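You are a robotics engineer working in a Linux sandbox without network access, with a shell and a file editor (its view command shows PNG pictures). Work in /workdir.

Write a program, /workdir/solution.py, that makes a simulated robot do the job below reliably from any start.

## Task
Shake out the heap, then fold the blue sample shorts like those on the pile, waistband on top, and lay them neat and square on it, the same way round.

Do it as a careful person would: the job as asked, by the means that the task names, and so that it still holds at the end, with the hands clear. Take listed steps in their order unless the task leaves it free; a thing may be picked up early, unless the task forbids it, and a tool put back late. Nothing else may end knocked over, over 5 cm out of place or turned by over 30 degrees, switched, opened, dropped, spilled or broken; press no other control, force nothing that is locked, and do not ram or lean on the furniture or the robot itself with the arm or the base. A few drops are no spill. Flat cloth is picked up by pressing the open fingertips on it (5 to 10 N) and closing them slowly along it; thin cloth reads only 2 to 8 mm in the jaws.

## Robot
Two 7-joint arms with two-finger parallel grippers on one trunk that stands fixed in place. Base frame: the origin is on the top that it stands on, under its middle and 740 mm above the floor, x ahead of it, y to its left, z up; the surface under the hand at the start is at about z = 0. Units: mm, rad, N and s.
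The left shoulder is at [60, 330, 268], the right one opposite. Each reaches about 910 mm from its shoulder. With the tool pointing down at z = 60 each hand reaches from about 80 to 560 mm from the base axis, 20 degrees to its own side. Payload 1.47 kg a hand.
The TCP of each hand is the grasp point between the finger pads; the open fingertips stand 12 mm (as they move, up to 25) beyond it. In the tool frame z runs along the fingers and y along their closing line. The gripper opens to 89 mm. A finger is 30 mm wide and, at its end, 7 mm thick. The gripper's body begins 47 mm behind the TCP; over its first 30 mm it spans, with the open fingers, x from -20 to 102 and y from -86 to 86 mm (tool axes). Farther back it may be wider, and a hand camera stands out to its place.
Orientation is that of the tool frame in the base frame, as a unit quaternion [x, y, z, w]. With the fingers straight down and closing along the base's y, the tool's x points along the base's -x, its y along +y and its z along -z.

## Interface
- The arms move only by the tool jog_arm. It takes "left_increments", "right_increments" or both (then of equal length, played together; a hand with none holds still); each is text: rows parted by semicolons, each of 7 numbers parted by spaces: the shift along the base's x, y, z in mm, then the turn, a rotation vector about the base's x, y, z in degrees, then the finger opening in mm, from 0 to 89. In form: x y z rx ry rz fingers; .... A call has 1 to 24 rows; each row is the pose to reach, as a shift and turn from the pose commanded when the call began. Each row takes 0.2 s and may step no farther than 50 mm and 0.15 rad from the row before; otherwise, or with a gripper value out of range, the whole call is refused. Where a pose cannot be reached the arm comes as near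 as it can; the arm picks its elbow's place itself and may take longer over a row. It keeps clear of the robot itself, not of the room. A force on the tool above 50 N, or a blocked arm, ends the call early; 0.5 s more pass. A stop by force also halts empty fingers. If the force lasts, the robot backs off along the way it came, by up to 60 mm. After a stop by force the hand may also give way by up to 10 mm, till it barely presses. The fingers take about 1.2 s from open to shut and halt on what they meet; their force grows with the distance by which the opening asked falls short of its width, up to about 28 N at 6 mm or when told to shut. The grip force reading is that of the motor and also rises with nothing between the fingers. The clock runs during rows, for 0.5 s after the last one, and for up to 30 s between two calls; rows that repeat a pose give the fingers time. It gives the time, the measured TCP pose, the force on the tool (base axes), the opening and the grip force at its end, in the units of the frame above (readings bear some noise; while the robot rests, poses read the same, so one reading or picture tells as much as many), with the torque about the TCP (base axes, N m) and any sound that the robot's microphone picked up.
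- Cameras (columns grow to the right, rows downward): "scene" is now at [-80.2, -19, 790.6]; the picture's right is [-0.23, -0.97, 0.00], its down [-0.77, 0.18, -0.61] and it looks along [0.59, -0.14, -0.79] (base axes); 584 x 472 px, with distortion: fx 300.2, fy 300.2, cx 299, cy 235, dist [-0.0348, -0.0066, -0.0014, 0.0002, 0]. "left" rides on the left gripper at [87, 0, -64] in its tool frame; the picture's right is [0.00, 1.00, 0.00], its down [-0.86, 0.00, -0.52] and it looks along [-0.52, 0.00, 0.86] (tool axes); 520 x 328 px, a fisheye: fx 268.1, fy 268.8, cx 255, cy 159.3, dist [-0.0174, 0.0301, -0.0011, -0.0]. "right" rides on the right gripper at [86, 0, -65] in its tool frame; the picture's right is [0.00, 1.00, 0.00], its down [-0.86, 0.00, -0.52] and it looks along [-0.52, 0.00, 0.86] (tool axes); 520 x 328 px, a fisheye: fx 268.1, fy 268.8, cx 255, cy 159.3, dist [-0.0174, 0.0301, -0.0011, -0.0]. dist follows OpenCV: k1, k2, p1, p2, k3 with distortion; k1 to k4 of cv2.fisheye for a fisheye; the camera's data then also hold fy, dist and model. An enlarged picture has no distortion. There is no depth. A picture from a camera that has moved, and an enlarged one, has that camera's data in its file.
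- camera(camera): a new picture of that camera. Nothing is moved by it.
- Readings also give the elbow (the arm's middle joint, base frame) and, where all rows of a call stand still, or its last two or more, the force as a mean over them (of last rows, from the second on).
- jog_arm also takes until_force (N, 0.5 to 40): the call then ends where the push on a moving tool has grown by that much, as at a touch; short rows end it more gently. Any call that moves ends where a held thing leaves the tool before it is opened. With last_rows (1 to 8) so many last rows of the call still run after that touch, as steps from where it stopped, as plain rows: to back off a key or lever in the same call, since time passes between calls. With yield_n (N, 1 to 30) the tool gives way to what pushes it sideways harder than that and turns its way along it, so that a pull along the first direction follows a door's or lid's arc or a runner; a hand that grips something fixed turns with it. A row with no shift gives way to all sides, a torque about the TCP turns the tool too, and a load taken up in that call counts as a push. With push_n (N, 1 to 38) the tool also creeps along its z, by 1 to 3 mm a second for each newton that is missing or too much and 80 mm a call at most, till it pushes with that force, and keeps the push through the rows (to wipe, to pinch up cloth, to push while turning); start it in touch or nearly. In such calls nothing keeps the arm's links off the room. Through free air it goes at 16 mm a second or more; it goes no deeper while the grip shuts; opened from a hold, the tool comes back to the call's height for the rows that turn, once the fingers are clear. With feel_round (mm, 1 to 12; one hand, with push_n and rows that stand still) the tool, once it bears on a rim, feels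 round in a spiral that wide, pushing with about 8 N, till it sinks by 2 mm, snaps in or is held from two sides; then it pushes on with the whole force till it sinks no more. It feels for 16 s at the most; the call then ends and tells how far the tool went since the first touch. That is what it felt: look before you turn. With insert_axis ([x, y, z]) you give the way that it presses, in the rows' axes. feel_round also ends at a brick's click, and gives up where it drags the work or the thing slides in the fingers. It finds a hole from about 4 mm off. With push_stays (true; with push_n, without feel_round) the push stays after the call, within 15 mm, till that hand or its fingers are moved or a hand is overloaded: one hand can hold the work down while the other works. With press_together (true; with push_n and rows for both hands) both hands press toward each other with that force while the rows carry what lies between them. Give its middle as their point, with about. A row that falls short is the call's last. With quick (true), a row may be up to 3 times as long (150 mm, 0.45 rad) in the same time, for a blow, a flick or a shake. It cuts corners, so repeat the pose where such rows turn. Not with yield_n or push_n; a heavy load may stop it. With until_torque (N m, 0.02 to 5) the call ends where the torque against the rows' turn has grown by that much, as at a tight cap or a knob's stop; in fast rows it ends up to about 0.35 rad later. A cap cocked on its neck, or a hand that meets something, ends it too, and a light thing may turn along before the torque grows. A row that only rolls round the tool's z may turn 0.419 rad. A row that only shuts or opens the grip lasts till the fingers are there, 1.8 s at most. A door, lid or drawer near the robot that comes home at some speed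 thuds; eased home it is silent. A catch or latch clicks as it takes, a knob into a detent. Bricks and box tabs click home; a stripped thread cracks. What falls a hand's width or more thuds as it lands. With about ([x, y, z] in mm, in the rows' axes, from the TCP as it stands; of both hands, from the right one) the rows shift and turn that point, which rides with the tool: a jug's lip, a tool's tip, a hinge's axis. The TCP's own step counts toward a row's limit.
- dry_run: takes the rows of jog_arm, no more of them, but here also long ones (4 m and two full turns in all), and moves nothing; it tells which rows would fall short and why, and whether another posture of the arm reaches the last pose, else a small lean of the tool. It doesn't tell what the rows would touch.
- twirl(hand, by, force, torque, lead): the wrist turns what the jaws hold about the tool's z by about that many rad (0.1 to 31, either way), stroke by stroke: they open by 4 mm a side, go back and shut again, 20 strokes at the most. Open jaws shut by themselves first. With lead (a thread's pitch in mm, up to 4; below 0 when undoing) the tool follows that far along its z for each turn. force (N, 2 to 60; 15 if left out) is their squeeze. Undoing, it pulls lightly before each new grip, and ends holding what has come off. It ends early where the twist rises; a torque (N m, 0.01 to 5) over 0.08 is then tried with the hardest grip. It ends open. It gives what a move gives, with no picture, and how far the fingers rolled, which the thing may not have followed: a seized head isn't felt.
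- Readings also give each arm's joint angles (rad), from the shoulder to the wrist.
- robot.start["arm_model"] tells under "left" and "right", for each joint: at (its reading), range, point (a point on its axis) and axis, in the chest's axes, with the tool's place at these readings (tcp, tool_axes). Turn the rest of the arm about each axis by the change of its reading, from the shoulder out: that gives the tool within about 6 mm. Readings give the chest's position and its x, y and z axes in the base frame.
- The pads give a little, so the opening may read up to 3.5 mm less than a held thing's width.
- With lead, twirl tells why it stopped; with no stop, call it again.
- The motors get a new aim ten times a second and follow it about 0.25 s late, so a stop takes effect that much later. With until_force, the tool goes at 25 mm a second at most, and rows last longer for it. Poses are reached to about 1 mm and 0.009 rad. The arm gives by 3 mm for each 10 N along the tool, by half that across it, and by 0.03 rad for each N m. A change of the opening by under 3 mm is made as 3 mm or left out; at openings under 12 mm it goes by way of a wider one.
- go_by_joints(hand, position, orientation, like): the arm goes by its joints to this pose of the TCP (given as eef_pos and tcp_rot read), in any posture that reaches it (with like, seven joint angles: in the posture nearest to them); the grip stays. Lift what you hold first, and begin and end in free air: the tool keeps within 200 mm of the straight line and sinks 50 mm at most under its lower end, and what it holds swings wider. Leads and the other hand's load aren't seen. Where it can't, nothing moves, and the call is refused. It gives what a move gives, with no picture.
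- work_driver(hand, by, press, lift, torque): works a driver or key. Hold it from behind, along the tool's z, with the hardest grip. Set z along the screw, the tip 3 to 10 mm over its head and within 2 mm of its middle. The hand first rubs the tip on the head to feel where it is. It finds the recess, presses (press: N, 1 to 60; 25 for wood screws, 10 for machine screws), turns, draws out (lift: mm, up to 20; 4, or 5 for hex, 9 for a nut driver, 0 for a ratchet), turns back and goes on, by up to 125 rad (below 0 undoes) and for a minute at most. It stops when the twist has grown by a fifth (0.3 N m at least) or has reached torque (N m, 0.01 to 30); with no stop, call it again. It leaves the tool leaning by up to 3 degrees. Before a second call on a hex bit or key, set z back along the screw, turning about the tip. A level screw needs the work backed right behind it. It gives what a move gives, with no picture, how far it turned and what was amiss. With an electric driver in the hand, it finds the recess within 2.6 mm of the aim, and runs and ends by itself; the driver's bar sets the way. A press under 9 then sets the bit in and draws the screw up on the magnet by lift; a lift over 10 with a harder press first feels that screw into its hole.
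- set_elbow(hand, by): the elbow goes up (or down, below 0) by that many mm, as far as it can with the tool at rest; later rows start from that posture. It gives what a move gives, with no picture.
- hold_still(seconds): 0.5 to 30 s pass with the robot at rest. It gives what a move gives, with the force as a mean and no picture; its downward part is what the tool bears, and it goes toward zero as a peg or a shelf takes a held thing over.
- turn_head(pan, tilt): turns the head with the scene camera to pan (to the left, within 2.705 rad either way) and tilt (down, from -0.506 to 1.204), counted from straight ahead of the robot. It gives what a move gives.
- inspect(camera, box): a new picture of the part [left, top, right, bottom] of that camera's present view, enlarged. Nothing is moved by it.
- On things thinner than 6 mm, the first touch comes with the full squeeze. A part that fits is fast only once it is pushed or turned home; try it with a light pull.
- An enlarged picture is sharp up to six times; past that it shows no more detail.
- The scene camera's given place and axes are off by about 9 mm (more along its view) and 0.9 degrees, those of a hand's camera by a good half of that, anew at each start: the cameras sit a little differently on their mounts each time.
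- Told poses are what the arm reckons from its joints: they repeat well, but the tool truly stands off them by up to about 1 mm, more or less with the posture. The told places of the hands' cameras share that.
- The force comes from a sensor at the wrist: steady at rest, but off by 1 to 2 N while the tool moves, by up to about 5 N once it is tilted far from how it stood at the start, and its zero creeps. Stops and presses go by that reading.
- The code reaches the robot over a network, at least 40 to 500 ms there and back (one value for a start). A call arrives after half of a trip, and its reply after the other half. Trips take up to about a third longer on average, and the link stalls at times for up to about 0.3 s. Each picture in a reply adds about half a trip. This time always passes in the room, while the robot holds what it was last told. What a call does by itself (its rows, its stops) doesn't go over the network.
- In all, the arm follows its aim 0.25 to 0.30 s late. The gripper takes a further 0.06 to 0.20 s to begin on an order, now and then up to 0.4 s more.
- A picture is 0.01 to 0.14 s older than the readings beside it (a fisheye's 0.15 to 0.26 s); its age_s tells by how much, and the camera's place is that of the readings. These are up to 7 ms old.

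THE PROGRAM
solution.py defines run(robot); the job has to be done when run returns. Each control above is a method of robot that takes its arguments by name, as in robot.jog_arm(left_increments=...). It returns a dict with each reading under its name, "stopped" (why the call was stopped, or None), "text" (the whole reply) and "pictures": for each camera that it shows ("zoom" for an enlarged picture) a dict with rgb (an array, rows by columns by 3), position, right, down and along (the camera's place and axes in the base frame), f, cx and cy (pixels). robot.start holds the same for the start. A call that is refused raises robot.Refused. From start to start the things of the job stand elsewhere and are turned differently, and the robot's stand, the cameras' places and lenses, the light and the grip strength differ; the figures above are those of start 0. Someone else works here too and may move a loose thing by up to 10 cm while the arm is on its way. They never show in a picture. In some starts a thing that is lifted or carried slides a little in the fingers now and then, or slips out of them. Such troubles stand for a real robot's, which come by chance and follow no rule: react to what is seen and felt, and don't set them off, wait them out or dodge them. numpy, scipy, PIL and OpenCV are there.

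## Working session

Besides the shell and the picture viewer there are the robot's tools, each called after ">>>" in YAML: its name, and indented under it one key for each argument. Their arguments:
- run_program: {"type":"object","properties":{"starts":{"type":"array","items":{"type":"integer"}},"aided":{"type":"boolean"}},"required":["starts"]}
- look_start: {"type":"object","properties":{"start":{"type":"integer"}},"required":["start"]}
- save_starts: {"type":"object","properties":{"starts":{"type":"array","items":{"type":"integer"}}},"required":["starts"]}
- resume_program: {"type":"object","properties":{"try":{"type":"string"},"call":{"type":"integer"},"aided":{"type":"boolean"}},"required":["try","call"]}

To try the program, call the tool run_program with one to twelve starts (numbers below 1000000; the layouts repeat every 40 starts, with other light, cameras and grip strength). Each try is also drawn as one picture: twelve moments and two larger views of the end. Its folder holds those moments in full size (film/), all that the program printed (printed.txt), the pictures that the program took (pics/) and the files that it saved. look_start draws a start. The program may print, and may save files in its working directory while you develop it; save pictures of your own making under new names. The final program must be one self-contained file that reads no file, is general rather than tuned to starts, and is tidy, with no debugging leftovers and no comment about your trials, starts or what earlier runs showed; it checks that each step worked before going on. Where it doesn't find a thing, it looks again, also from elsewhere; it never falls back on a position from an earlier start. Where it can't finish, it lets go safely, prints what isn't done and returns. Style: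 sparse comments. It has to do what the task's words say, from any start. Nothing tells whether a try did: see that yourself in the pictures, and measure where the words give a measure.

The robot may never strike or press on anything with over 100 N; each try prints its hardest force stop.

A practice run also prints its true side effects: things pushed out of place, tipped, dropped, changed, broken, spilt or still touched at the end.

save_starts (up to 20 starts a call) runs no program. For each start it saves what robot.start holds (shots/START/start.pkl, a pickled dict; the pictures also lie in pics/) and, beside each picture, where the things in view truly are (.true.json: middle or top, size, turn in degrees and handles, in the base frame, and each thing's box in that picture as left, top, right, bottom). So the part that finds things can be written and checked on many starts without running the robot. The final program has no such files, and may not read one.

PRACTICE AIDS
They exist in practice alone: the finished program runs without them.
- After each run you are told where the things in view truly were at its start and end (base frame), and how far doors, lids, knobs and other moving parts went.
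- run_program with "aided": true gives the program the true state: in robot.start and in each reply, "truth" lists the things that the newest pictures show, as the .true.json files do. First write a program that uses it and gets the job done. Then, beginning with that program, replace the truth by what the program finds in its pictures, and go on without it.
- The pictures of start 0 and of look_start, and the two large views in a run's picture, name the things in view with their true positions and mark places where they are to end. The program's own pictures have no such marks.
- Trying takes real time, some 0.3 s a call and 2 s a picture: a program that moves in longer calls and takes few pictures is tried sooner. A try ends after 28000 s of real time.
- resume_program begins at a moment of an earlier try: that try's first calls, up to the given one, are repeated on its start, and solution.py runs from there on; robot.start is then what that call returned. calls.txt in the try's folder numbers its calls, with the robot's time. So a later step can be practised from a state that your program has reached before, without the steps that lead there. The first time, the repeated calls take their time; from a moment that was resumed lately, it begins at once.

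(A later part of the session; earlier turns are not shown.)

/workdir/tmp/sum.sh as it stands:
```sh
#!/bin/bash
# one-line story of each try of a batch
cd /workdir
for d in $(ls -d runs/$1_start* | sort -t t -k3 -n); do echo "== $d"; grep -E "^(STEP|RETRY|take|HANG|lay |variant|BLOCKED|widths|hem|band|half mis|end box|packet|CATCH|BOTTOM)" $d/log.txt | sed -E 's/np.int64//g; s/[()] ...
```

>>> run_program:
  starts: [132,133,134,135,136,137,138,139,140,141,142,143]
  aided: true

```text
start 132: the program ran to its end; ended at 318 s after 229 calls; force stops 0; side effects: none; picture: runs/037_start132/film.png
truly, at the start (base frame, mm): blue sample shorts middle [486.0, -169.0, 32.0], its own corners (two of the hem, then the upper outer ends) [[544.0, -169.0, 1.0], [434.0, -99.0, 2.0], [424.0, -158.0, 2.0], [513.0, -261.0, 1.0]], the middle of its top edge [408.0, -242.0, 4.0], 23% lying open; folded shorts middle [197.0, 114.0, 30.0], turned 134.0 degrees; folded shorts middle [197.0, 106.0, 14.0], turned 131.0 degrees; sample board middle [197.0, 108.0, 3.0], turned 133.0 degrees; graded nest leaflet middle [543.0, -826.0, 120.0], turned 135.0 degrees
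truly, at the end (base frame, mm): blue sample shorts middle [215.0, 110.0, 47.0], its own corners (two of the hem, then the upper outer ends) [[75.0, 155.0, 32.0], [103.0, 192.0, 41.0], [110.0, 69.0, 60.0], [105.0, 67.0, 40.0]], the middle of its top edge [192.0, -43.0, 40.0], 31% lying open
Trying again: the cloth slipped out of the fingers.
The shorts lie folded on the pile.

start 133: the program ran to its end; ended at 322 s after 219 calls; force stops 0; side effects: none; picture: runs/037_start133/film.png
truly, at the start (base frame, mm): blue sample shorts middle [319.0, -173.0, 28.0], its own corners (two of the hem, then the upper outer ends) [[323.0, -205.0, 1.0], [315.0, -109.0, 1.0], [326.0, -119.0, 15.0], [355.0, -142.0, 1.0]], the middle of its top edge [301.0, -93.0, 41.0], 24% lying open; folded shorts middle [325.0, 274.0, 30.0], turned 73.0 degrees
truly, at the end (base frame, mm): blue sample shorts middle [261.0, -99.0, 9.0], its own corners (two of the hem, then the upper outer ends) [[187.0, 138.0, 22.0], [299.0, -330.0, 3.0], [396.0, -253.0, 5.0], [389.0, 56.0, 14.0]], the middle of its top edge [405.0, -95.0, 1.0], 56% lying open; folded shorts middle [325.0, 274.0, 30.0], turned 73.0 degrees; folded shorts middle [318.0, 270.0, 14.0], turned 70.0 degrees; sample board middle [319.0, 271.0, 3.0], turned 71.0 degrees
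Trying again: the legs do not lie flat.
Trying again: the shorts do not lie flat.
Not done: the shorts are not folded on the pile, as time.

start 134: the program ran to its end; ended at 100 s after 67 calls; force stops 0; side effects: sample on the floor; picture: runs/037_start134/film.png
truly, at the start (base frame, mm): blue sample shorts middle [486.0, -169.0, 32.0], its own corners (two of the hem, then the upper outer ends) [[544.0, -169.0, 1.0], [434.0, -99.0, 2.0], [424.0, -158.0, 2.0], [513.0, -261.0, 1.0]], the middle of its top edge [408.0, -242.0, 4.0], 23% lying open; folded shorts middle [185.0, 159.0, 30.0], turned 140.0 degrees; folded shorts middle [186.0, 151.0, 14.0], turned 137.0 degrees
truly, at the end (base frame, mm): blue sample shorts middle [641.0, 79.0, -730.0], its own corners (two of the hem, then the upper outer ends) [[452.0, -25.0, -735.0], [437.0, 120.0, -735.0], [798.0, 268.0, -729.0], [806.0, -33.0, -727.0]], the middle of its top edge [811.0, 115.0, -737.0], 69% lying open
Trying again: the cloth slipped out of the fingers.
Not done: the shorts are not folded on the pile, as the shorts could not be found.

start 135: the program ran to its end; ended at 330 s after 210 calls; force stops 0; side effects: none; picture: runs/037_start135/film.png
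truly, at the start (base frame, mm): blue sample shorts middle [325.0, -163.0, 32.0], its own corners (two of the hem, then the upper outer ends) [[365.0, -204.0, 1.0], [337.0, -77.0, 2.0], [288.0, -112.0, 2.0], [278.0, -248.0, 1.0]], the middle of its top edge [217.0, -160.0, 4.0], 23% lying open; folded shorts middle [332.0, 199.0, 30.0], turned 108.0 degrees; folded shorts middle [329.0, 192.0, 14.0], turned 105.0 degrees; sample board middle [330.0, 193.0, 3.0], turned 107.0 degrees
truly, at the end (base frame, mm): blue sample shorts middle [348.0, 187.0, 49.0], its own corners (two of the hem, then the upper outer ends) [[298.0, 295.0, 39.0], [262.0, 303.0, 44.0], [228.0, 198.0, 40.0], [226.0, 193.0, 67.0]], the middle of its top edge [265.0, 48.0, 51.0], 30% lying open; folded shorts middle [333.0, 200.0, 30.0], turned 108.0 degrees; folded shorts middle [329.0, 192.0, 14.0], turned 105.0 degrees
The shorts lie folded on the pile.

start 136: the program ran to its end; ended at 390 s after 260 calls; force stops 0; side effects: none; picture: runs/037_start136/film.png
truly, at the start (base frame, mm): blue sample shorts middle [486.0, -169.0, 32.0], its own corners (two of the hem, then the upper outer ends) [[544.0, -169.0, 1.0], [434.0, -99.0, 2.0], [424.0, -158.0, 2.0], [513.0, -261.0, 1.0]], the middle of its top edge [408.0, -242.0, 4.0], 23% lying open; folded shorts middle [208.0, 138.0, 30.0], turned 157.0 degrees; folded shorts middle [212.0, 131.0, 14.0], turned 154.0 degrees; sample board middle [211.0, 132.0, 3.0], turned 156.0 degrees; graded nest leaflet middle [543.0, -826.0, 120.0], turned 135.0 degrees
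truly, at the end (base frame, mm): blue sample shorts middle [216.0, 150.0, 48.0], its own corners (two of the hem, then the upper outer ends) [[78.0, 142.0, 43.0], [73.0, 180.0, 30.0], [136.0, 66.0, 72.0], [123.0, 67.0, 42.0]], the middle of its top edge [248.0, -6.0, 38.0], 31% lying open
Trying again: the shorts do not lie flat.
Trying again: the folded shorts are not square with the pile.
Not done: the shorts are not folded on the pile, as time.

start 137: the program ran to its end; ended at 326 s after 198 calls; force stops 0; side effects: none; picture: runs/037_start137/film.png
truly, at the start (base frame, mm): blue sample shorts middle [487.0, -187.0, 32.0], its own corners (two of the hem, then the upper outer ends) [[429.0, -187.0, 1.0], [539.0, -257.0, 2.0], [549.0, -198.0, 2.0], [460.0, -95.0, 1.0]], the middle of its top edge [565.0, -114.0, 4.0], 23% lying open; folded shorts middle [228.0, 178.0, 30.0], turned 135.0 degrees; folded shorts middle [228.0, 170.0, 14.0], turned 132.0 degrees; sample board middle [228.0, 171.0, 3.0], turned 134.0 degrees
truly, at the end (base frame, mm): blue sample shorts middle [250.0, 169.0, 48.0], its own corners (two of the hem, then the upper outer ends) [[128.0, 236.0, 54.0], [112.0, 203.0, 48.0], [151.0, 99.0, 37.0], [138.0, 121.0, 50.0]], the middle of its top edge [235.0, 13.0, 66.0], 32% lying open
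The shorts lie folded on the pile.

start 138: the program ran to its end; ended at 315 s after 193 calls; force stops 0; side effects: none; picture: runs/037_start138/film.png
truly, at the start (base frame, mm): blue sample shorts middle [486.0, -170.0, 32.0], its own corners (two of the hem, then the upper outer ends) [[543.0, -170.0, 1.0], [434.0, -100.0, 2.0], [424.0, -159.0, 2.0], [513.0, -262.0, 1.0]], the middle of its top edge [407.0, -243.0, 4.0], 23% lying open; folded shorts middle [275.0, 133.0, 30.0], turned 128.0 degrees; folded shorts middle [275.0, 125.0, 14.0], turned 125.0 degrees; sample board middle [275.0, 127.0, 3.0], turned 127.0 degrees; graded nest leaflet middle [541.0, -827.0, 120.0], turned 135.0 degrees
truly, at the end (base frame, mm): blue sample shorts middle [297.0, 130.0, 49.0], its own corners (two of the hem, then the upper outer ends) [[165.0, 191.0, 44.0], [201.0, 216.0, 40.0], [190.0, 106.0, 70.0], [192.0, 103.0, 45.0]], the middle of its top edge [257.0, -16.0, 39.0], 30% lying open
Trying again: the fold is not neat.
Not done: the shorts are not folded on the pile, as time.

start 139: the program ran to its end; ended at 280 s after 188 calls; force stops 0; side effects: none; picture: runs/037_start139/film.png
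truly, at the start (base frame, mm): blue sample shorts middle [488.0, -180.0, 28.0], its own corners (two of the hem, then the upper outer ends) [[515.0, -200.0, 1.0], [441.0, -138.0, 1.0], [456.0, -137.0, 15.0], [493.0, -132.0, 1.0]], the middle of its top edge [420.0, -137.0, 41.0], 24% lying open; folded shorts middle [303.0, 98.0, 30.0], turned 129.0 degrees; folded shorts middle [303.0, 90.0, 14.0], turned 127.0 degrees; sample board middle [303.0, 92.0, 3.0], turned 128.0 degrees
truly, at the end (base frame, mm): blue sample shorts middle [321.0, 90.0, 47.0], its own corners (two of the hem, then the upper outer ends) [[195.0, 147.0, 40.0], [207.0, 176.0, 39.0], [203.0, 74.0, 59.0], [206.0, 41.0, 44.0]], the middle of its top edge [273.0, -53.0, 57.0], 33% lying open
The shorts lie folded on the pile.

start 140: the program ran to its end; ended at 311 s after 182 calls; force stops 0; side effects: none; picture: runs/037_start140/film.png
truly, at the start (base frame, mm): blue sample shorts middle [489.0, -180.0, 28.0], its own corners (two of the hem, then the upper outer ends) [[515.0, -199.0, 1.0], [441.0, -138.0, 1.0], [456.0, -137.0, 15.0], [493.0, -132.0, 1.0]], the middle of its top edge [420.0, -136.0, 41.0], 24% lying open; folded shorts middle [223.0, 139.0, 30.0], turned 117.0 degrees; folded shorts middle [220.0, 131.0, 14.0], turned 114.0 degrees; sample board middle [221.0, 133.0, 3.0], turned 116.0 degrees
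truly, at the end (base frame, mm): blue sample shorts middle [416.0, -161.0, 30.0], its own corners (two of the hem, then the upper outer ends) [[392.0, -175.0, 1.0], [441.0, -184.0, 1.0], [301.0, -85.0, 14.0], [412.0, -158.0, 26.0]], the middle of its top edge [318.0, -238.0, 3.0], 22% lying open
Trying again: the fold is not neat.
Not done: the shorts are not folded on the pile, as time.

start 141: the program ran to its end; ended at 318 s after 226 calls; force stops 0; side effects: none; picture: runs/037_start141/film.png
truly, at the start (base frame, mm): blue sample shorts middle [484.0, -177.0, 28.0], its own corners (two of the hem, then the upper outer ends) [[458.0, -157.0, 1.0], [532.0, -219.0, 1.0], [517.0, -219.0, 15.0], [480.0, -225.0, 1.0]], the middle of its top edge [553.0, -220.0, 41.0], 24% lying open; folded shorts middle [259.0, 114.0, 30.0], turned 142.0 degrees; folded shorts middle [261.0, 106.0, 14.0], turned 140.0 degrees; graded nest leaflet middle [543.0, -826.0, 120.0], turned 135.0 degrees; sample board middle [260.0, 108.0, 3.0], turned 141.0 degrees
truly, at the end (base frame, mm): blue sample shorts middle [383.0, -173.0, 26.0], its own corners (two of the hem, then the upper outer ends) [[309.0, -284.0, 2.0], [351.0, -245.0, 56.0], [444.0, -121.0, 2.0], [454.0, -195.0, 7.0]], the middle of its top edge [331.0, -225.0, 2.0], 19% lying open
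Trying again: the fold is not neat.
Not done: the shorts are not folded on the pile, as time.

start 142: the program ran to its end; ended at 340 s after 232 calls; force stops 0; side effects: none; picture: runs/037_start142/film.png
truly, at the start (base frame, mm): blue sample shorts middle [324.0, -163.0, 32.0], its own corners (two of the hem, then the upper outer ends) [[365.0, -204.0, 1.0], [337.0, -77.0, 2.0], [288.0, -112.0, 2.0], [278.0, -248.0, 1.0]], the middle of its top edge [217.0, -160.0, 4.0], 23% lying open; folded shorts middle [316.0, 148.0, 30.0], turned 105.0 degrees; folded shorts middle [313.0, 140.0, 14.0], turned 102.0 degrees; sample board middle [313.0, 142.0, 3.0], turned 104.0 degrees
truly, at the end (base frame, mm): blue sample shorts middle [331.0, 135.0, 48.0], its own corners (two of the hem, then the upper outer ends) [[251.0, 253.0, 39.0], [240.0, 240.0, 54.0], [204.0, 137.0, 38.0], [214.0, 142.0, 70.0]], the middle of its top edge [246.0, -1.0, 55.0], 30% lying open
The shorts lie folded on the pile.

start 143: the program ran to its end; ended at 318 s after 205 calls; force stops 0; side effects: none; picture: runs/037_start143/film.png
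truly, at the start (base frame, mm): blue sample shorts middle [484.0, -177.0, 28.0], its own corners (two of the hem, then the upper outer ends) [[458.0, -157.0, 1.0], [532.0, -219.0, 1.0], [517.0, -219.0, 15.0], [480.0, -225.0, 1.0]], the middle of its top edge [553.0, -220.0, 41.0], 24% lying open; folded shorts middle [224.0, 175.0, 30.0], turned 138.0 degrees; folded shorts middle [225.0, 166.0, 14.0], turned 135.0 degrees; sample board middle [224.0, 168.0, 3.0], turned 137.0 degrees; graded nest leaflet middle [543.0, -826.0, 120.0], turned 135.0 degrees
truly, at the end (base frame, mm): blue sample shorts middle [246.0, 167.0, 49.0], its own corners (two of the hem, then the upper outer ends) [[110.0, 225.0, 48.0], [106.0, 195.0, 42.0], [143.0, 105.0, 39.0], [155.0, 113.0, 67.0]], the middle of its top edge [244.0, 12.0, 64.0], 31% lying open
Trying again: the hanging tip could not be caught.
The shorts lie folded on the pile.
```

```bash
cd /workdir; sed -i 's/half mis|/half |/' tmp/sum.sh; tmp/sum.sh 037; grep -H -E "^(PAT|end true)" runs/037*/log.txt | cut -c15-; tail -32 runs/037_start134/log.txt | cut -c1-200
```

```text
== runs/037_start132
o16; take one 0.29; --; c3.9; -W; B 288 [110 145 180 200 205]; -W; RETRY the cloth slipped out of the fingers; o65; take one 0.23; W-; c2.9; WH; B 468 [180 175 180 495 515]; -H; c0.0; c2.1; HH; B 500 [340 325 320 320 310]; lay; o158; take waist 0.68 264 side -1; WW; lay; HALVE@147 t195; band 311; hems [393 394] [28 -25]; hems [390 390] [3 3]; hem 387; widths waist 4.7 legs 3.9; STACK@176 t247; half misfit 4.5 astray 19; half fit 4.5 top 33 [[390 238 4] [381 232 18] [10 134 29] [13 139 3]]; half width 210 widest 233 slant 8.0; INSPECT@193 t282; end box [-121 -123] [122 114]; packet [-9 8 -8 -1] misfit 6.4 astray 11 turn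 -1.0; end box [-121 -123] [120 115]; end box [-122 -120] [120 114]; 
== runs/037_start133
o17; take one 0.28; --; c4.8; H-; B 455 [210 205 185 165 135]; H-; c2.8; HH; B 507 [325 305 310 310 340]; lay; o97; take waist 0.70 255 side -1; WW; lay; HALVE@92 t134; band 327; hems [330 336] [23 -27]; hems [329 329] [16 16]; RETRY the legs do not lie flat; o153; take one 0.91; H-; c2.5; HH; B 543 [285 315 345 350 295]; lay; o209; take waist 0.50 255 side -1; W-; lay; HALVE@169 t252; band 354; RETRY the shorts do not lie flat; o257; take one 0.64; H-; c2.5; HH; B 553 [265 325 345 365 365]; lay; o318; 
== runs/037_start134
o19; take one 0.29; --; c4.0; -W; B 281 [125 150 180 205 220]; -W; RETRY the cloth slipped out of the fingers; o87; 
== runs/037_start135
o19; take one 0.29; --; c2.4; -H; B 220 [115 175 185 190 200]; -H; c3.3; HH; B 481 [395 400 400 395 385]; H-; c2.9; HH; B 473 [240 270 250 215 175]; -H; c2.4; HH; B 472 [390 390 400 400 385]; HH; c2.4; HH; B 500 [370 375 380 390 370]; lay; o204; take waist 0.57 252 side -1; WW; lay; HALVE@166 t248; band 298; hems [370 382] [14 -24]; hems [377 377] [9 9]; hem 377; widths waist 7.9 legs 4.4; STACK@193 t296; half misfit 5.0 astray 19; half fit 5.0 top 37 [[386 237 16] [389 226 2] [18 147 2] [8 147 29]]; half width 216 widest 230 slant 8.8; INSPECT@206 t327; end box [-128 -120] [121 111]; packet [-2 5 -8 -4] misfit 3.8 astray 3 turn -4.1; 
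== runs/037_start136
o17; take one 0.29; -W; c2.3; HW; B 365 [245 220 200 180 150]; H-; c3.6; HH; B 462 [335 350 365 375 395]; -H; c2.3; HH; B 478 [325 325 300 300 310]; H-; c3.6; HH; B 509 [350 350 350 350 340]; lay; o152; take waist 0.67 254 side -1; -W; lay; HALVE@138 t191; band 307; RETRY the shorts do not lie flat; o196; take one 0.83; H-; c1.6; HH; B 548 [340 335 340 365 355]; lay; o262; take waist 0.60 253 side -1; WW; lay; HALVE@207 t300; band 306; hems [385 393] [26 -47]; hems [386 386] [20 20]; hem 384; widths waist 7.2 legs 4.0; STACK@235 t351; half misfit 5.3 astray 24; half fit 5.3 top 37 [[397 215 2] [382 238 8] [5 134 35] [13 145 1]]; half width 214 widest 232 slant 8.2; INSPECT@249 t381; end box [-112 -128] [143 114]; packet [-18 13 14 -1] misfit 3.0 astray 6 turn -4.4; RETRY the folded shorts are not square with the pile; o386; 
== runs/037_start137
o19; take one 0.30; --; c2.7; HH; B 451 [160 200 230 245 230]; -H; c3.5; HH; B 485 [475 465 455 465 465]; H-; c2.7; HH; B 493 [485 475 465 470 465]; lay; o142; take waist 0.63 240 side -1; WW; lay; HALVE@116 t191; band 292; hems [373 372] [26 -28]; hems [369 369] [9 9]; hem 369; widths waist 8.9 legs 4.1; STACK@143 t240; half misfit 5.6 astray 28; half fit 5.6 top 43 [[386 238 13] [389 216 2] [9 139 3] [5 142 35]]; half width 218 widest 236 slant 7.0; INSPECT@158 t279; end box [-130 -113] [121 109]; packet [1 -2 -9 -6] misfit 3.3 astray 10 turn -0.0; end box [-131 -113] [119 111]; end box [-130 -114] [118 109]; 
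== runs/037_start138
o20; take one 0.28; -W; c2.7; HW; B 367 [280 250 205 170 130]; H-; c1.9; HH; B 488 [360 360 360 360 360]; -H; c4.2; HH; B 469 [375 380 385 400 420]; H-; c2.3; HH; B 502 [345 370 390 420 445]; lay; o178; take waist 0.74 257 side -1; WW; lay; HALVE@139 t221; band 286; hems [391 392] [25 -27]; hems [387 387] [8 8]; hem 387; widths waist 4.6 legs 4.2; STACK@166 t270; half misfit 4.9 astray 26; half fit 4.9 top 36 [[394 234 4] [384 228 17] [11 141 31] [11 137 9]]; half width 212 widest 226 slant 9.7; INSPECT@182 t303; end box [-128 -123] [119 105]; packet [-1 8 -11 -10] misfit 6.4 astray 14 turn -3.3; RETRY the fold is not neat; o310; 
== runs/037_start139
o17; take one 0.28; --; c3.0; -H; B 440 [120 175 215 265 240]; -H; c3.3; HH; B 486 [405 360 365 390 395]; H-; c2.2; HH; B 512 [310 310 330 360 330]; lay; o126; take waist 0.75 260 side -1; WW; lay; HALVE@114 t168; band 313; hems [388 375] [13 -27]; hems [383 383] [-4 -4]; hem 383; widths waist 9.2 legs 4.1; STACK@142 t215; half misfit 5.5 astray 22; half fit 5.5 top 37 [[387 224 2] [382 237 13] [8 146 37] [4 136 9]]; half width 219 widest 233 slant 8.0; INSPECT@156 t244; end box [-129 -121] [127 115]; packet [-1 6 -3 0] misfit 3.2 astray 10 turn -5.5; end box [-129 -120] [126 116]; end box [-129 -120] [124 116]; 
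== runs/037_start140
o19; take one 0.28; --; c2.7; -H; B 444 [135 190 230 280 250]; -H; c2.7; HH; B 506 [440 410 410 440 455]; lay; o112; take waist 0.61 261 side -1; WW; lay; HALVE@94 t155; band 302; hems [391 389] [34 -34]; hems [386 386] [16 16]; hem 384; widths waist 7.6 legs 4.2; STACK@122 t208; half misfit 5.0 astray 24; half fit 5.0 top 35 [[383 232 7] [383 240 28] [19 150 35] [3 137 8]]; half width 214 widest 238 slant 6.6; INSPECT@136 t240; end box [-130 -116] [121 106]; packet [0 1 -9 -9] misfit 6.2 astray 14 turn -2.3; RETRY the fold is not neat; o247; take one 0.35; --; c2.7; -H; B 270 [120 140 150 160 150]; 
== runs/037_start141
o16; take one 0.28; --; c4.3; -W; B 367 [285 290 290 285 285]; -W; c2.3; HW; B 439 [275 305 325 345 230]; H-; c2.6; HH; B 476 [350 335 330 330 340]; -H; c2.3; HH; B 501 [380 345 335 320 320]; lay; o138; take waist 0.70 262 side -1; WW; lay; HALVE@141 t182; band 304; hems [385 376] [13 -23]; hems [380 380] [-5 -5]; hem 380; widths waist 7.9 legs 4.0; STACK@168 t226; half misfit 5.3 astray 22; half fit 5.3 top 35 [[386 226 1] [383 246 19] [16 147 35] [9 138 8]]; half width 206 widest 223 slant 10.0; INSPECT@183 t261; end box [-130 -122] [137 107]; packet [0 7 7 -8] misfit 5.9 astray 14 turn -4.7; RETRY the fold is not neat; o265; take one 0.36; --; c3.3; -H; B 278 [155 145 140 125 120]; 
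== runs/037_start142
o18; take one 0.29; --; c3.1; -H; B 211 [125 135 155 160 220]; -H; c2.3; HH; B 539 [145 170 200 220 255]; H-; c2.3; HH; B 474 [360 355 355 370 380]; -H; c2.3; HH; B 477 [360 335 330 340 340]; H-; c3.1; HH; B 475 [375 365 360 355 340]; -H; c3.1; HH; B 491 [350 350 360 375 395]; lay; o219; take waist 0.52 244 side -1; WW; lay; HALVE@187 t258; band 278; hems [374 372] [4 -28]; hems [373 373] [-9 -9]; hem 373; widths waist 5.9 legs 4.3; STACK@214 t307; half misfit 5.9 astray 21; half fit 5.9 top 42 [[391 233 30] [397 224 6] [8 143 12] [16 145 38]]; half width 223 widest 245 slant 4.6; INSPECT@228 t338; end box [-126 -118] [114 109]; packet [-3 3 -15 -6] misfit 4.6 astray 4 turn -0.9; 
== runs/037_start143
o18; take one 0.28; --; c0.0; c0.8; c0.8; RETRY the hanging tip could not be caught; o106; take one 0.26; --; c2.9; H-; B 311 [310 300 295 270 230]; H-; c8.7; HH; B 490 [385 385 385 380 365]; lay; o190; take waist 0.67 250 side -1; WW; lay; HALVE@157 t228; band 300; hems [374 371] [27 -29]; hems [369 369] [18 18]; hem 368; widths waist 8.0 legs 4.0; STACK@185 t282; half misfit 4.3 astray 23; half fit 4.3 top 56 [[378 239 8] [383 219 3] [8 144 2] [24 122 52]]; half width 212 widest 235 slant 7.3; INSPECT@199 t314; end box [-127 -113] [123 107]; packet [-2 -2 -6 -8] misfit 4.1 astray 13 turn -0.2; 
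132/log.txt:end true corners [[98, -113, 48], [122, 54, 27], [-110, 113, 49], [-124, -97, 57]] own [[113, 60, 33], [123, 13, 41], [26, 89, 67], [29, 96, 42]] neck [-110.  111.] top 72.0 open 0.3
132/log.txt:PAT (-95, 85) 68.1
132/log.txt:PAT (-45, 90) 67.9
132/log.txt:PAT (0, 85) 68.1
132/log.txt:end true corners [[98, -111, 48], [121, 54, 27], [-113, 115, 47], [-124, -98, 56]] own [[113, 62, 33], [122, 14, 40], [27, 92, 59], [28, 99, 40]] neck [-110.  111.] top 71.0 open 0.3
132/log.txt:PAT (-90, -80) 70.3
132/log.txt:PAT (0, -85) 70.7
132/log.txt:PAT (70, -85) 72.7
132/log.txt:end true corners [[98, -111, 47], [120, 53, 27], [-114, 113, 47], [-126, -99, 53]] own [[113, 60, 32], [121, 14, 41], [26, 93, 60], [28, 98, 40]] neck [-112.  110.] top 68.0 open 0.31
135/log.txt:end true corners [[-132, -98, 55], [89, -122, 56], [127, 27, 38], [-125, 106, 51]] own [[100, 0, 39], [119, 32, 44], [29, 96, 40], [25, 100, 67]] neck [-125.  106.] top 74.0 open 0.3
136/log.txt:end true corners [[-117, -99, 46], [114, -117, 56], [128, 45, 36], [-100, 117, 46]] own [[120, 51, 43], [140, 18, 30], [36, 96, 72], [48, 101, 42]] neck [-96. 116.] top 72.0 open 0.31
137/log.txt:end true corners [[99, -114, 60], [108, 60, 40], [-126, 107, 62], [-132, -93, 61]] own [[111, 32, 57], [99, 65, 48], [-1, 105, 42], [18, 105, 63]] neck [-123.  107.] top 71.0 open 0.32
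137/log.txt:PAT (-95, 85) 67.8
137/log.txt:PAT (-45, 90) 67.7
137/log.txt:PAT (0, 85) 69.6
137/log.txt:end true corners [[98, -114, 60], [107, 60, 39], [-131, 108, 50], [-132, -91, 62]] own [[110, 32, 57], [98, 66, 48], [-2, 110, 37], [22, 105, 51]] neck [-123.  108.] top 71.0 open 0.32
137/log.txt:PAT (-90, -80) 70.8
137/log.txt:PAT (0, -85) 71.2
137/log.txt:PAT (70, -85) 72.3
137/log.txt:end true corners [[97, -117, 54], [106, 59, 38], [-131, 106, 50], [-130, -97, 59]] own [[111, 30, 54], [98, 65, 48], [-4, 109, 37], [21, 103, 50]] neck [-124.  108.] top 68.0 open 0.32
138/log.txt:end true corners [[88, -120, 52], [119, 45, 36], [-112, 103, 46], [-132, -97, 45]] own [[112, 52, 44], [110, 8, 40], [29, 83, 70], [25, 83, 45]] neck [-109.  103.] top 75.0 open 0.3
139/log.txt:end true corners [[103, -112, 41], [117, 49, 36], [-107, 118, 48], [-127, -96, 51]] own [[106, 54, 40], [121, 27, 39], [41, 91, 69], [14, 110, 45]] neck [-98. 116.] top 71.0 open 0.32
139/log.txt:PAT (-95, 85) 68.2
139/log.txt:PAT (-45, 90) 67.8
139/log.txt:PAT (0, 85) 67.9
139/log.txt:end true corners [[103, -111, 41], [116, 50, 36], [-112, 118, 44], [-128, -96, 51]] own [[105, 55, 40], [121, 27, 39], [42, 94, 59], [14, 112, 44]] neck [-102.  116.] top 66.0 open 0.32
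139/log.txt:PAT (-90, -80) 70.1
139/log.txt:PAT (0, -85) 69.9
139/log.txt:PAT (70, -85) 69.4
139/log.txt:end true corners [[101, -112, 40], [116, 49, 36], [-111, 117, 44], [-129, -96, 49]] own [[104, 54, 40], [120, 27, 39], [42, 93, 59], [14, 110, 44]] neck [-101.  115.] top 65.0 open 0.33
140/log.txt:end true corners [[88, -114, 63], [124, 42, 49], [-119, 107, 52], [-132, -98, 54]] own [[101, 65, 51], [122, 44, 38], [30, 82, 68], [7, 104, 46]] neck [-116.  106.] top 68.0 open 0.3
141/log.txt:end true corners [[-133, -89, 54], [88, -124, 59], [117, 59, 37], [-112, 111, 60]] own [[112, 63, 49], [139, 30, 37], [39, 79, 68], [15, 98, 44]] neck [-112.  111.] top 70.0 open 0.31
142/log.txt:end true corners [[-124, -101, 53], [96, -116, 54], [108, 49, 54], [-128, 99, 55]] own [[118, 35, 39], [108, 49, 54], [16, 108, 38], [19, 97, 70]] neck [-128.   99.] top 75.0 open 0.3
143/log.txt:end true corners [[-123, -101, 63], [90, -118, 56], [101, 63, 42], [-126, 103, 55]] own [[119, 38, 48], [101, 63, 42], [13, 104, 39], [9, 90, 67]] neck [-125.  103.] top 80.0 open 0.31
   truth open 0.14 top 758.0 corners [[533, 62, 211], [431, -57, 755], [474, -42, 718], [441, -83, 471]] neck [425.0, -45.0, 601.0]
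HANG -W 526 -17 19 266
l t82.2 [585. 140. 262.] err [-18.  -1.  33.] face 92 [ -0. -69.] F [ 0. -0.  1.] w 88.7 g 0.0 q 0.2 0.2 -0.3 1.9 1.3 1.5 1.0 el-682 586s
    ['stopped in row 5 (right hand): the held thing left the tool; the commanded pose is now the measured one']
RETRY the cloth slipped out of the fingers
l t84.1 [567. 139. 295.] err [-0. -0.  0.] face 92 [ -0. -69.] F [-0.  0.  1.] w 49.7 g 0.1 q 0.2 0.2 -0.3 1.9 1.3 1.5 1.0 el-682 602s
r t84.1 [450. -50. 751.] err [ 0.  0. -0.] face -90 [44. 31.] F [-0.  1. -0.] w 49.1 g 0.0 q 0.0 -0.2 0.5 1.1 0.2 1.3 2.1 el-152 602s
l t87.2 [450. 420. 380.] err [ 0.  0. -2.] face 13 [-0.  0.] F [0. 0. 0.] w 88.7 g 0.0 q 0.1 -0.3 -0.3 1.9 -0.1 1.5 0.1 el-600 605s
r t87.2 [ 640. -440.  380.] err [-0. -0. -0.] face -11 [ 3. -1.] F [-1.  1. -0.] w 88.7 g 0.1 q -0.2 0.4 -0.0 1.1 0.0 1.6 -0.0 el-233 605s
STEP open_out after call 55 t 87.2
   truth open 0.69 top -680.0 corners [[452, -25, -735], [437, 120, -735], [798, 268, -729], [806, -33, -727]] neck [811.0, 115.0, -737.0]
   truth open 0.69 top -680.0 corners [[452, -25, -735], [437, 120, -735], [798, 268, -729], [806, -33, -727]] neck [811.0, 115.0, -737.0]
   truth open 0.69 top -680.0 corners [[452, -25, -735], [437, 120, -735], [798, 268, -729], [806, -33, -727]] neck [811.0, 115.0, -737.0]
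   truth open 0.69 top -680.0 corners [[452, -25, -735], [437, 120, -735], [798, 268, -729], [806, -33, -727]] neck [811.0, 115.0, -737.0]
Traceback (most recent call last):
  File "solution.py", line 1599, in run
    job.work()
    ~~~~~~~~^^
  File "solution.py", line 1580, in work
    step, frame = step(self.lying(), frame)
                       ~~~~~~~~~~^^
  File "solution.py", line 1199, in lying
    return self.search(lambda: self.eye.shape(surface, self.room.view), 'the shorts')
           ~~~~~~~~~~~^^^^^^^^^^^^^^^^^^^^^^^^^^^^^^^^^^^^^^^^^^^^^^^^^^^^^^^^^^^^^^^
  File "solution.py", line 1168, in search
    raise Stuck(f'{thing} could not be found')
<run_path>.Stuck: the shorts could not be found

l t98.5 [450. 420. 378.] err [-0.  0.  1.] face 13 [-0.  0.] F [0. 0. 0.] w 49.7 g 0.0 q 0.1 -0.3 -0.3 1.9 -0.1 1.5 0.1 el-600 623s
r t98.5 [ 640. -440.  380.] err [0. 0. 0.] face -11 [ 3. -1.] F [-0.  1.  0.] w 50.0 g 0.0 q -0.2 0.4 -0.0 1.1 0.0 1.6 -0.0 el-233 623s
l t99.9 [450. 420. 380.] err [-0.  0. -0.] face 13 [ 0. -0.] F [0. 0. 0.] w 88.7 g 0.1 q 0.1 -0.3 -0.3 1.9 -0.1 1.5 0.1 el-599 624s
r t99.9 [ 640. -440.  380.] err [1. 1. 0.] face -11 [ 3. -1.] F [-1.  0. -0.] w 88.7 g 0.0 q -0.2 0.4 -0.0 1.1 0.0 1.6 -0.0 el-234 624s
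```

View /workdir/runs/037_start134/film.png

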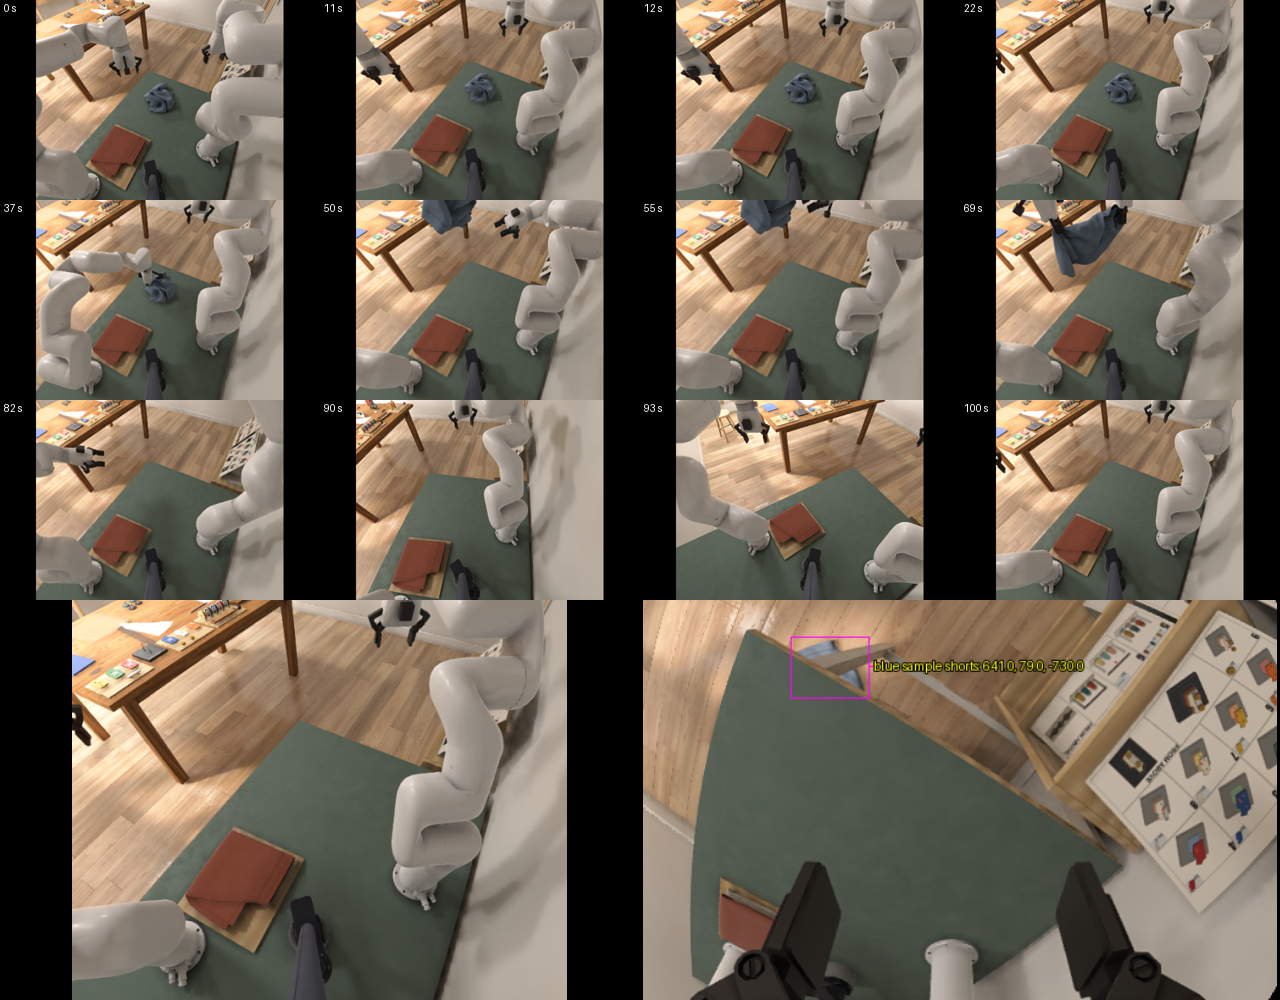

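```bash
cd /workdir && ls src tmp | head -150 && cat build.sh && wc -l src/*.py
```

```text
src:
a_geom.py
b_vision.py
c_motion.py
d_room.py
dev.py
e_job.py

tmp:
a.jpg
a1.jpg
a2.jpg
at.py
b.jpg
col.py
e1.py
e2.py
e3.py
e4.py
e5.py
ed.py
el.py
fake.py
g1.py
geo.py
hc.py
hf.py
k2.py
kin.py
l3.py
l4.py
lay.py
lay2.py
lib0.py
lib1.py
lw.py
m0.jpg
m12.jpg
m2.py
m24.jpg
m36.jpg
mo.py
mont.py
o
o.txt
o1.txt
o2.txt
off.py
ohe.py
p1.py
pl.py
pol.py
pr.py
rt.py
rv.py
seq.py
sh.sh
shapes.pkl
sl.py
sm.py
src_029
src_032
src_033
src_034
src_035
src_036
st.py
sum.sh
t1.py
t2.py
t3.py
t4.py
t5.py
t6.py
t7.py
t8.py
tv.py
tw.py
v.sh
wb.py
wg.py
ww.py
x1.py
x2.py
x3.py
x4.py
x5.py
x6.py
z.py
#!/bin/bash
# usage: build.sh [extra files...]  (dev build)
cd /workdir; cat src/a_geom.py src/dev.py src/b_vision.py src/c_motion.py src/d_room.py src/e_job.py "$@" > solution.py; python3 -m py_compile solution.py
   75 src/a_geom.py
  428 src/b_vision.py
  325 src/c_motion.py
  127 src/d_room.py
  165 src/dev.py
  485 src/e_job.py
 1605 total
```

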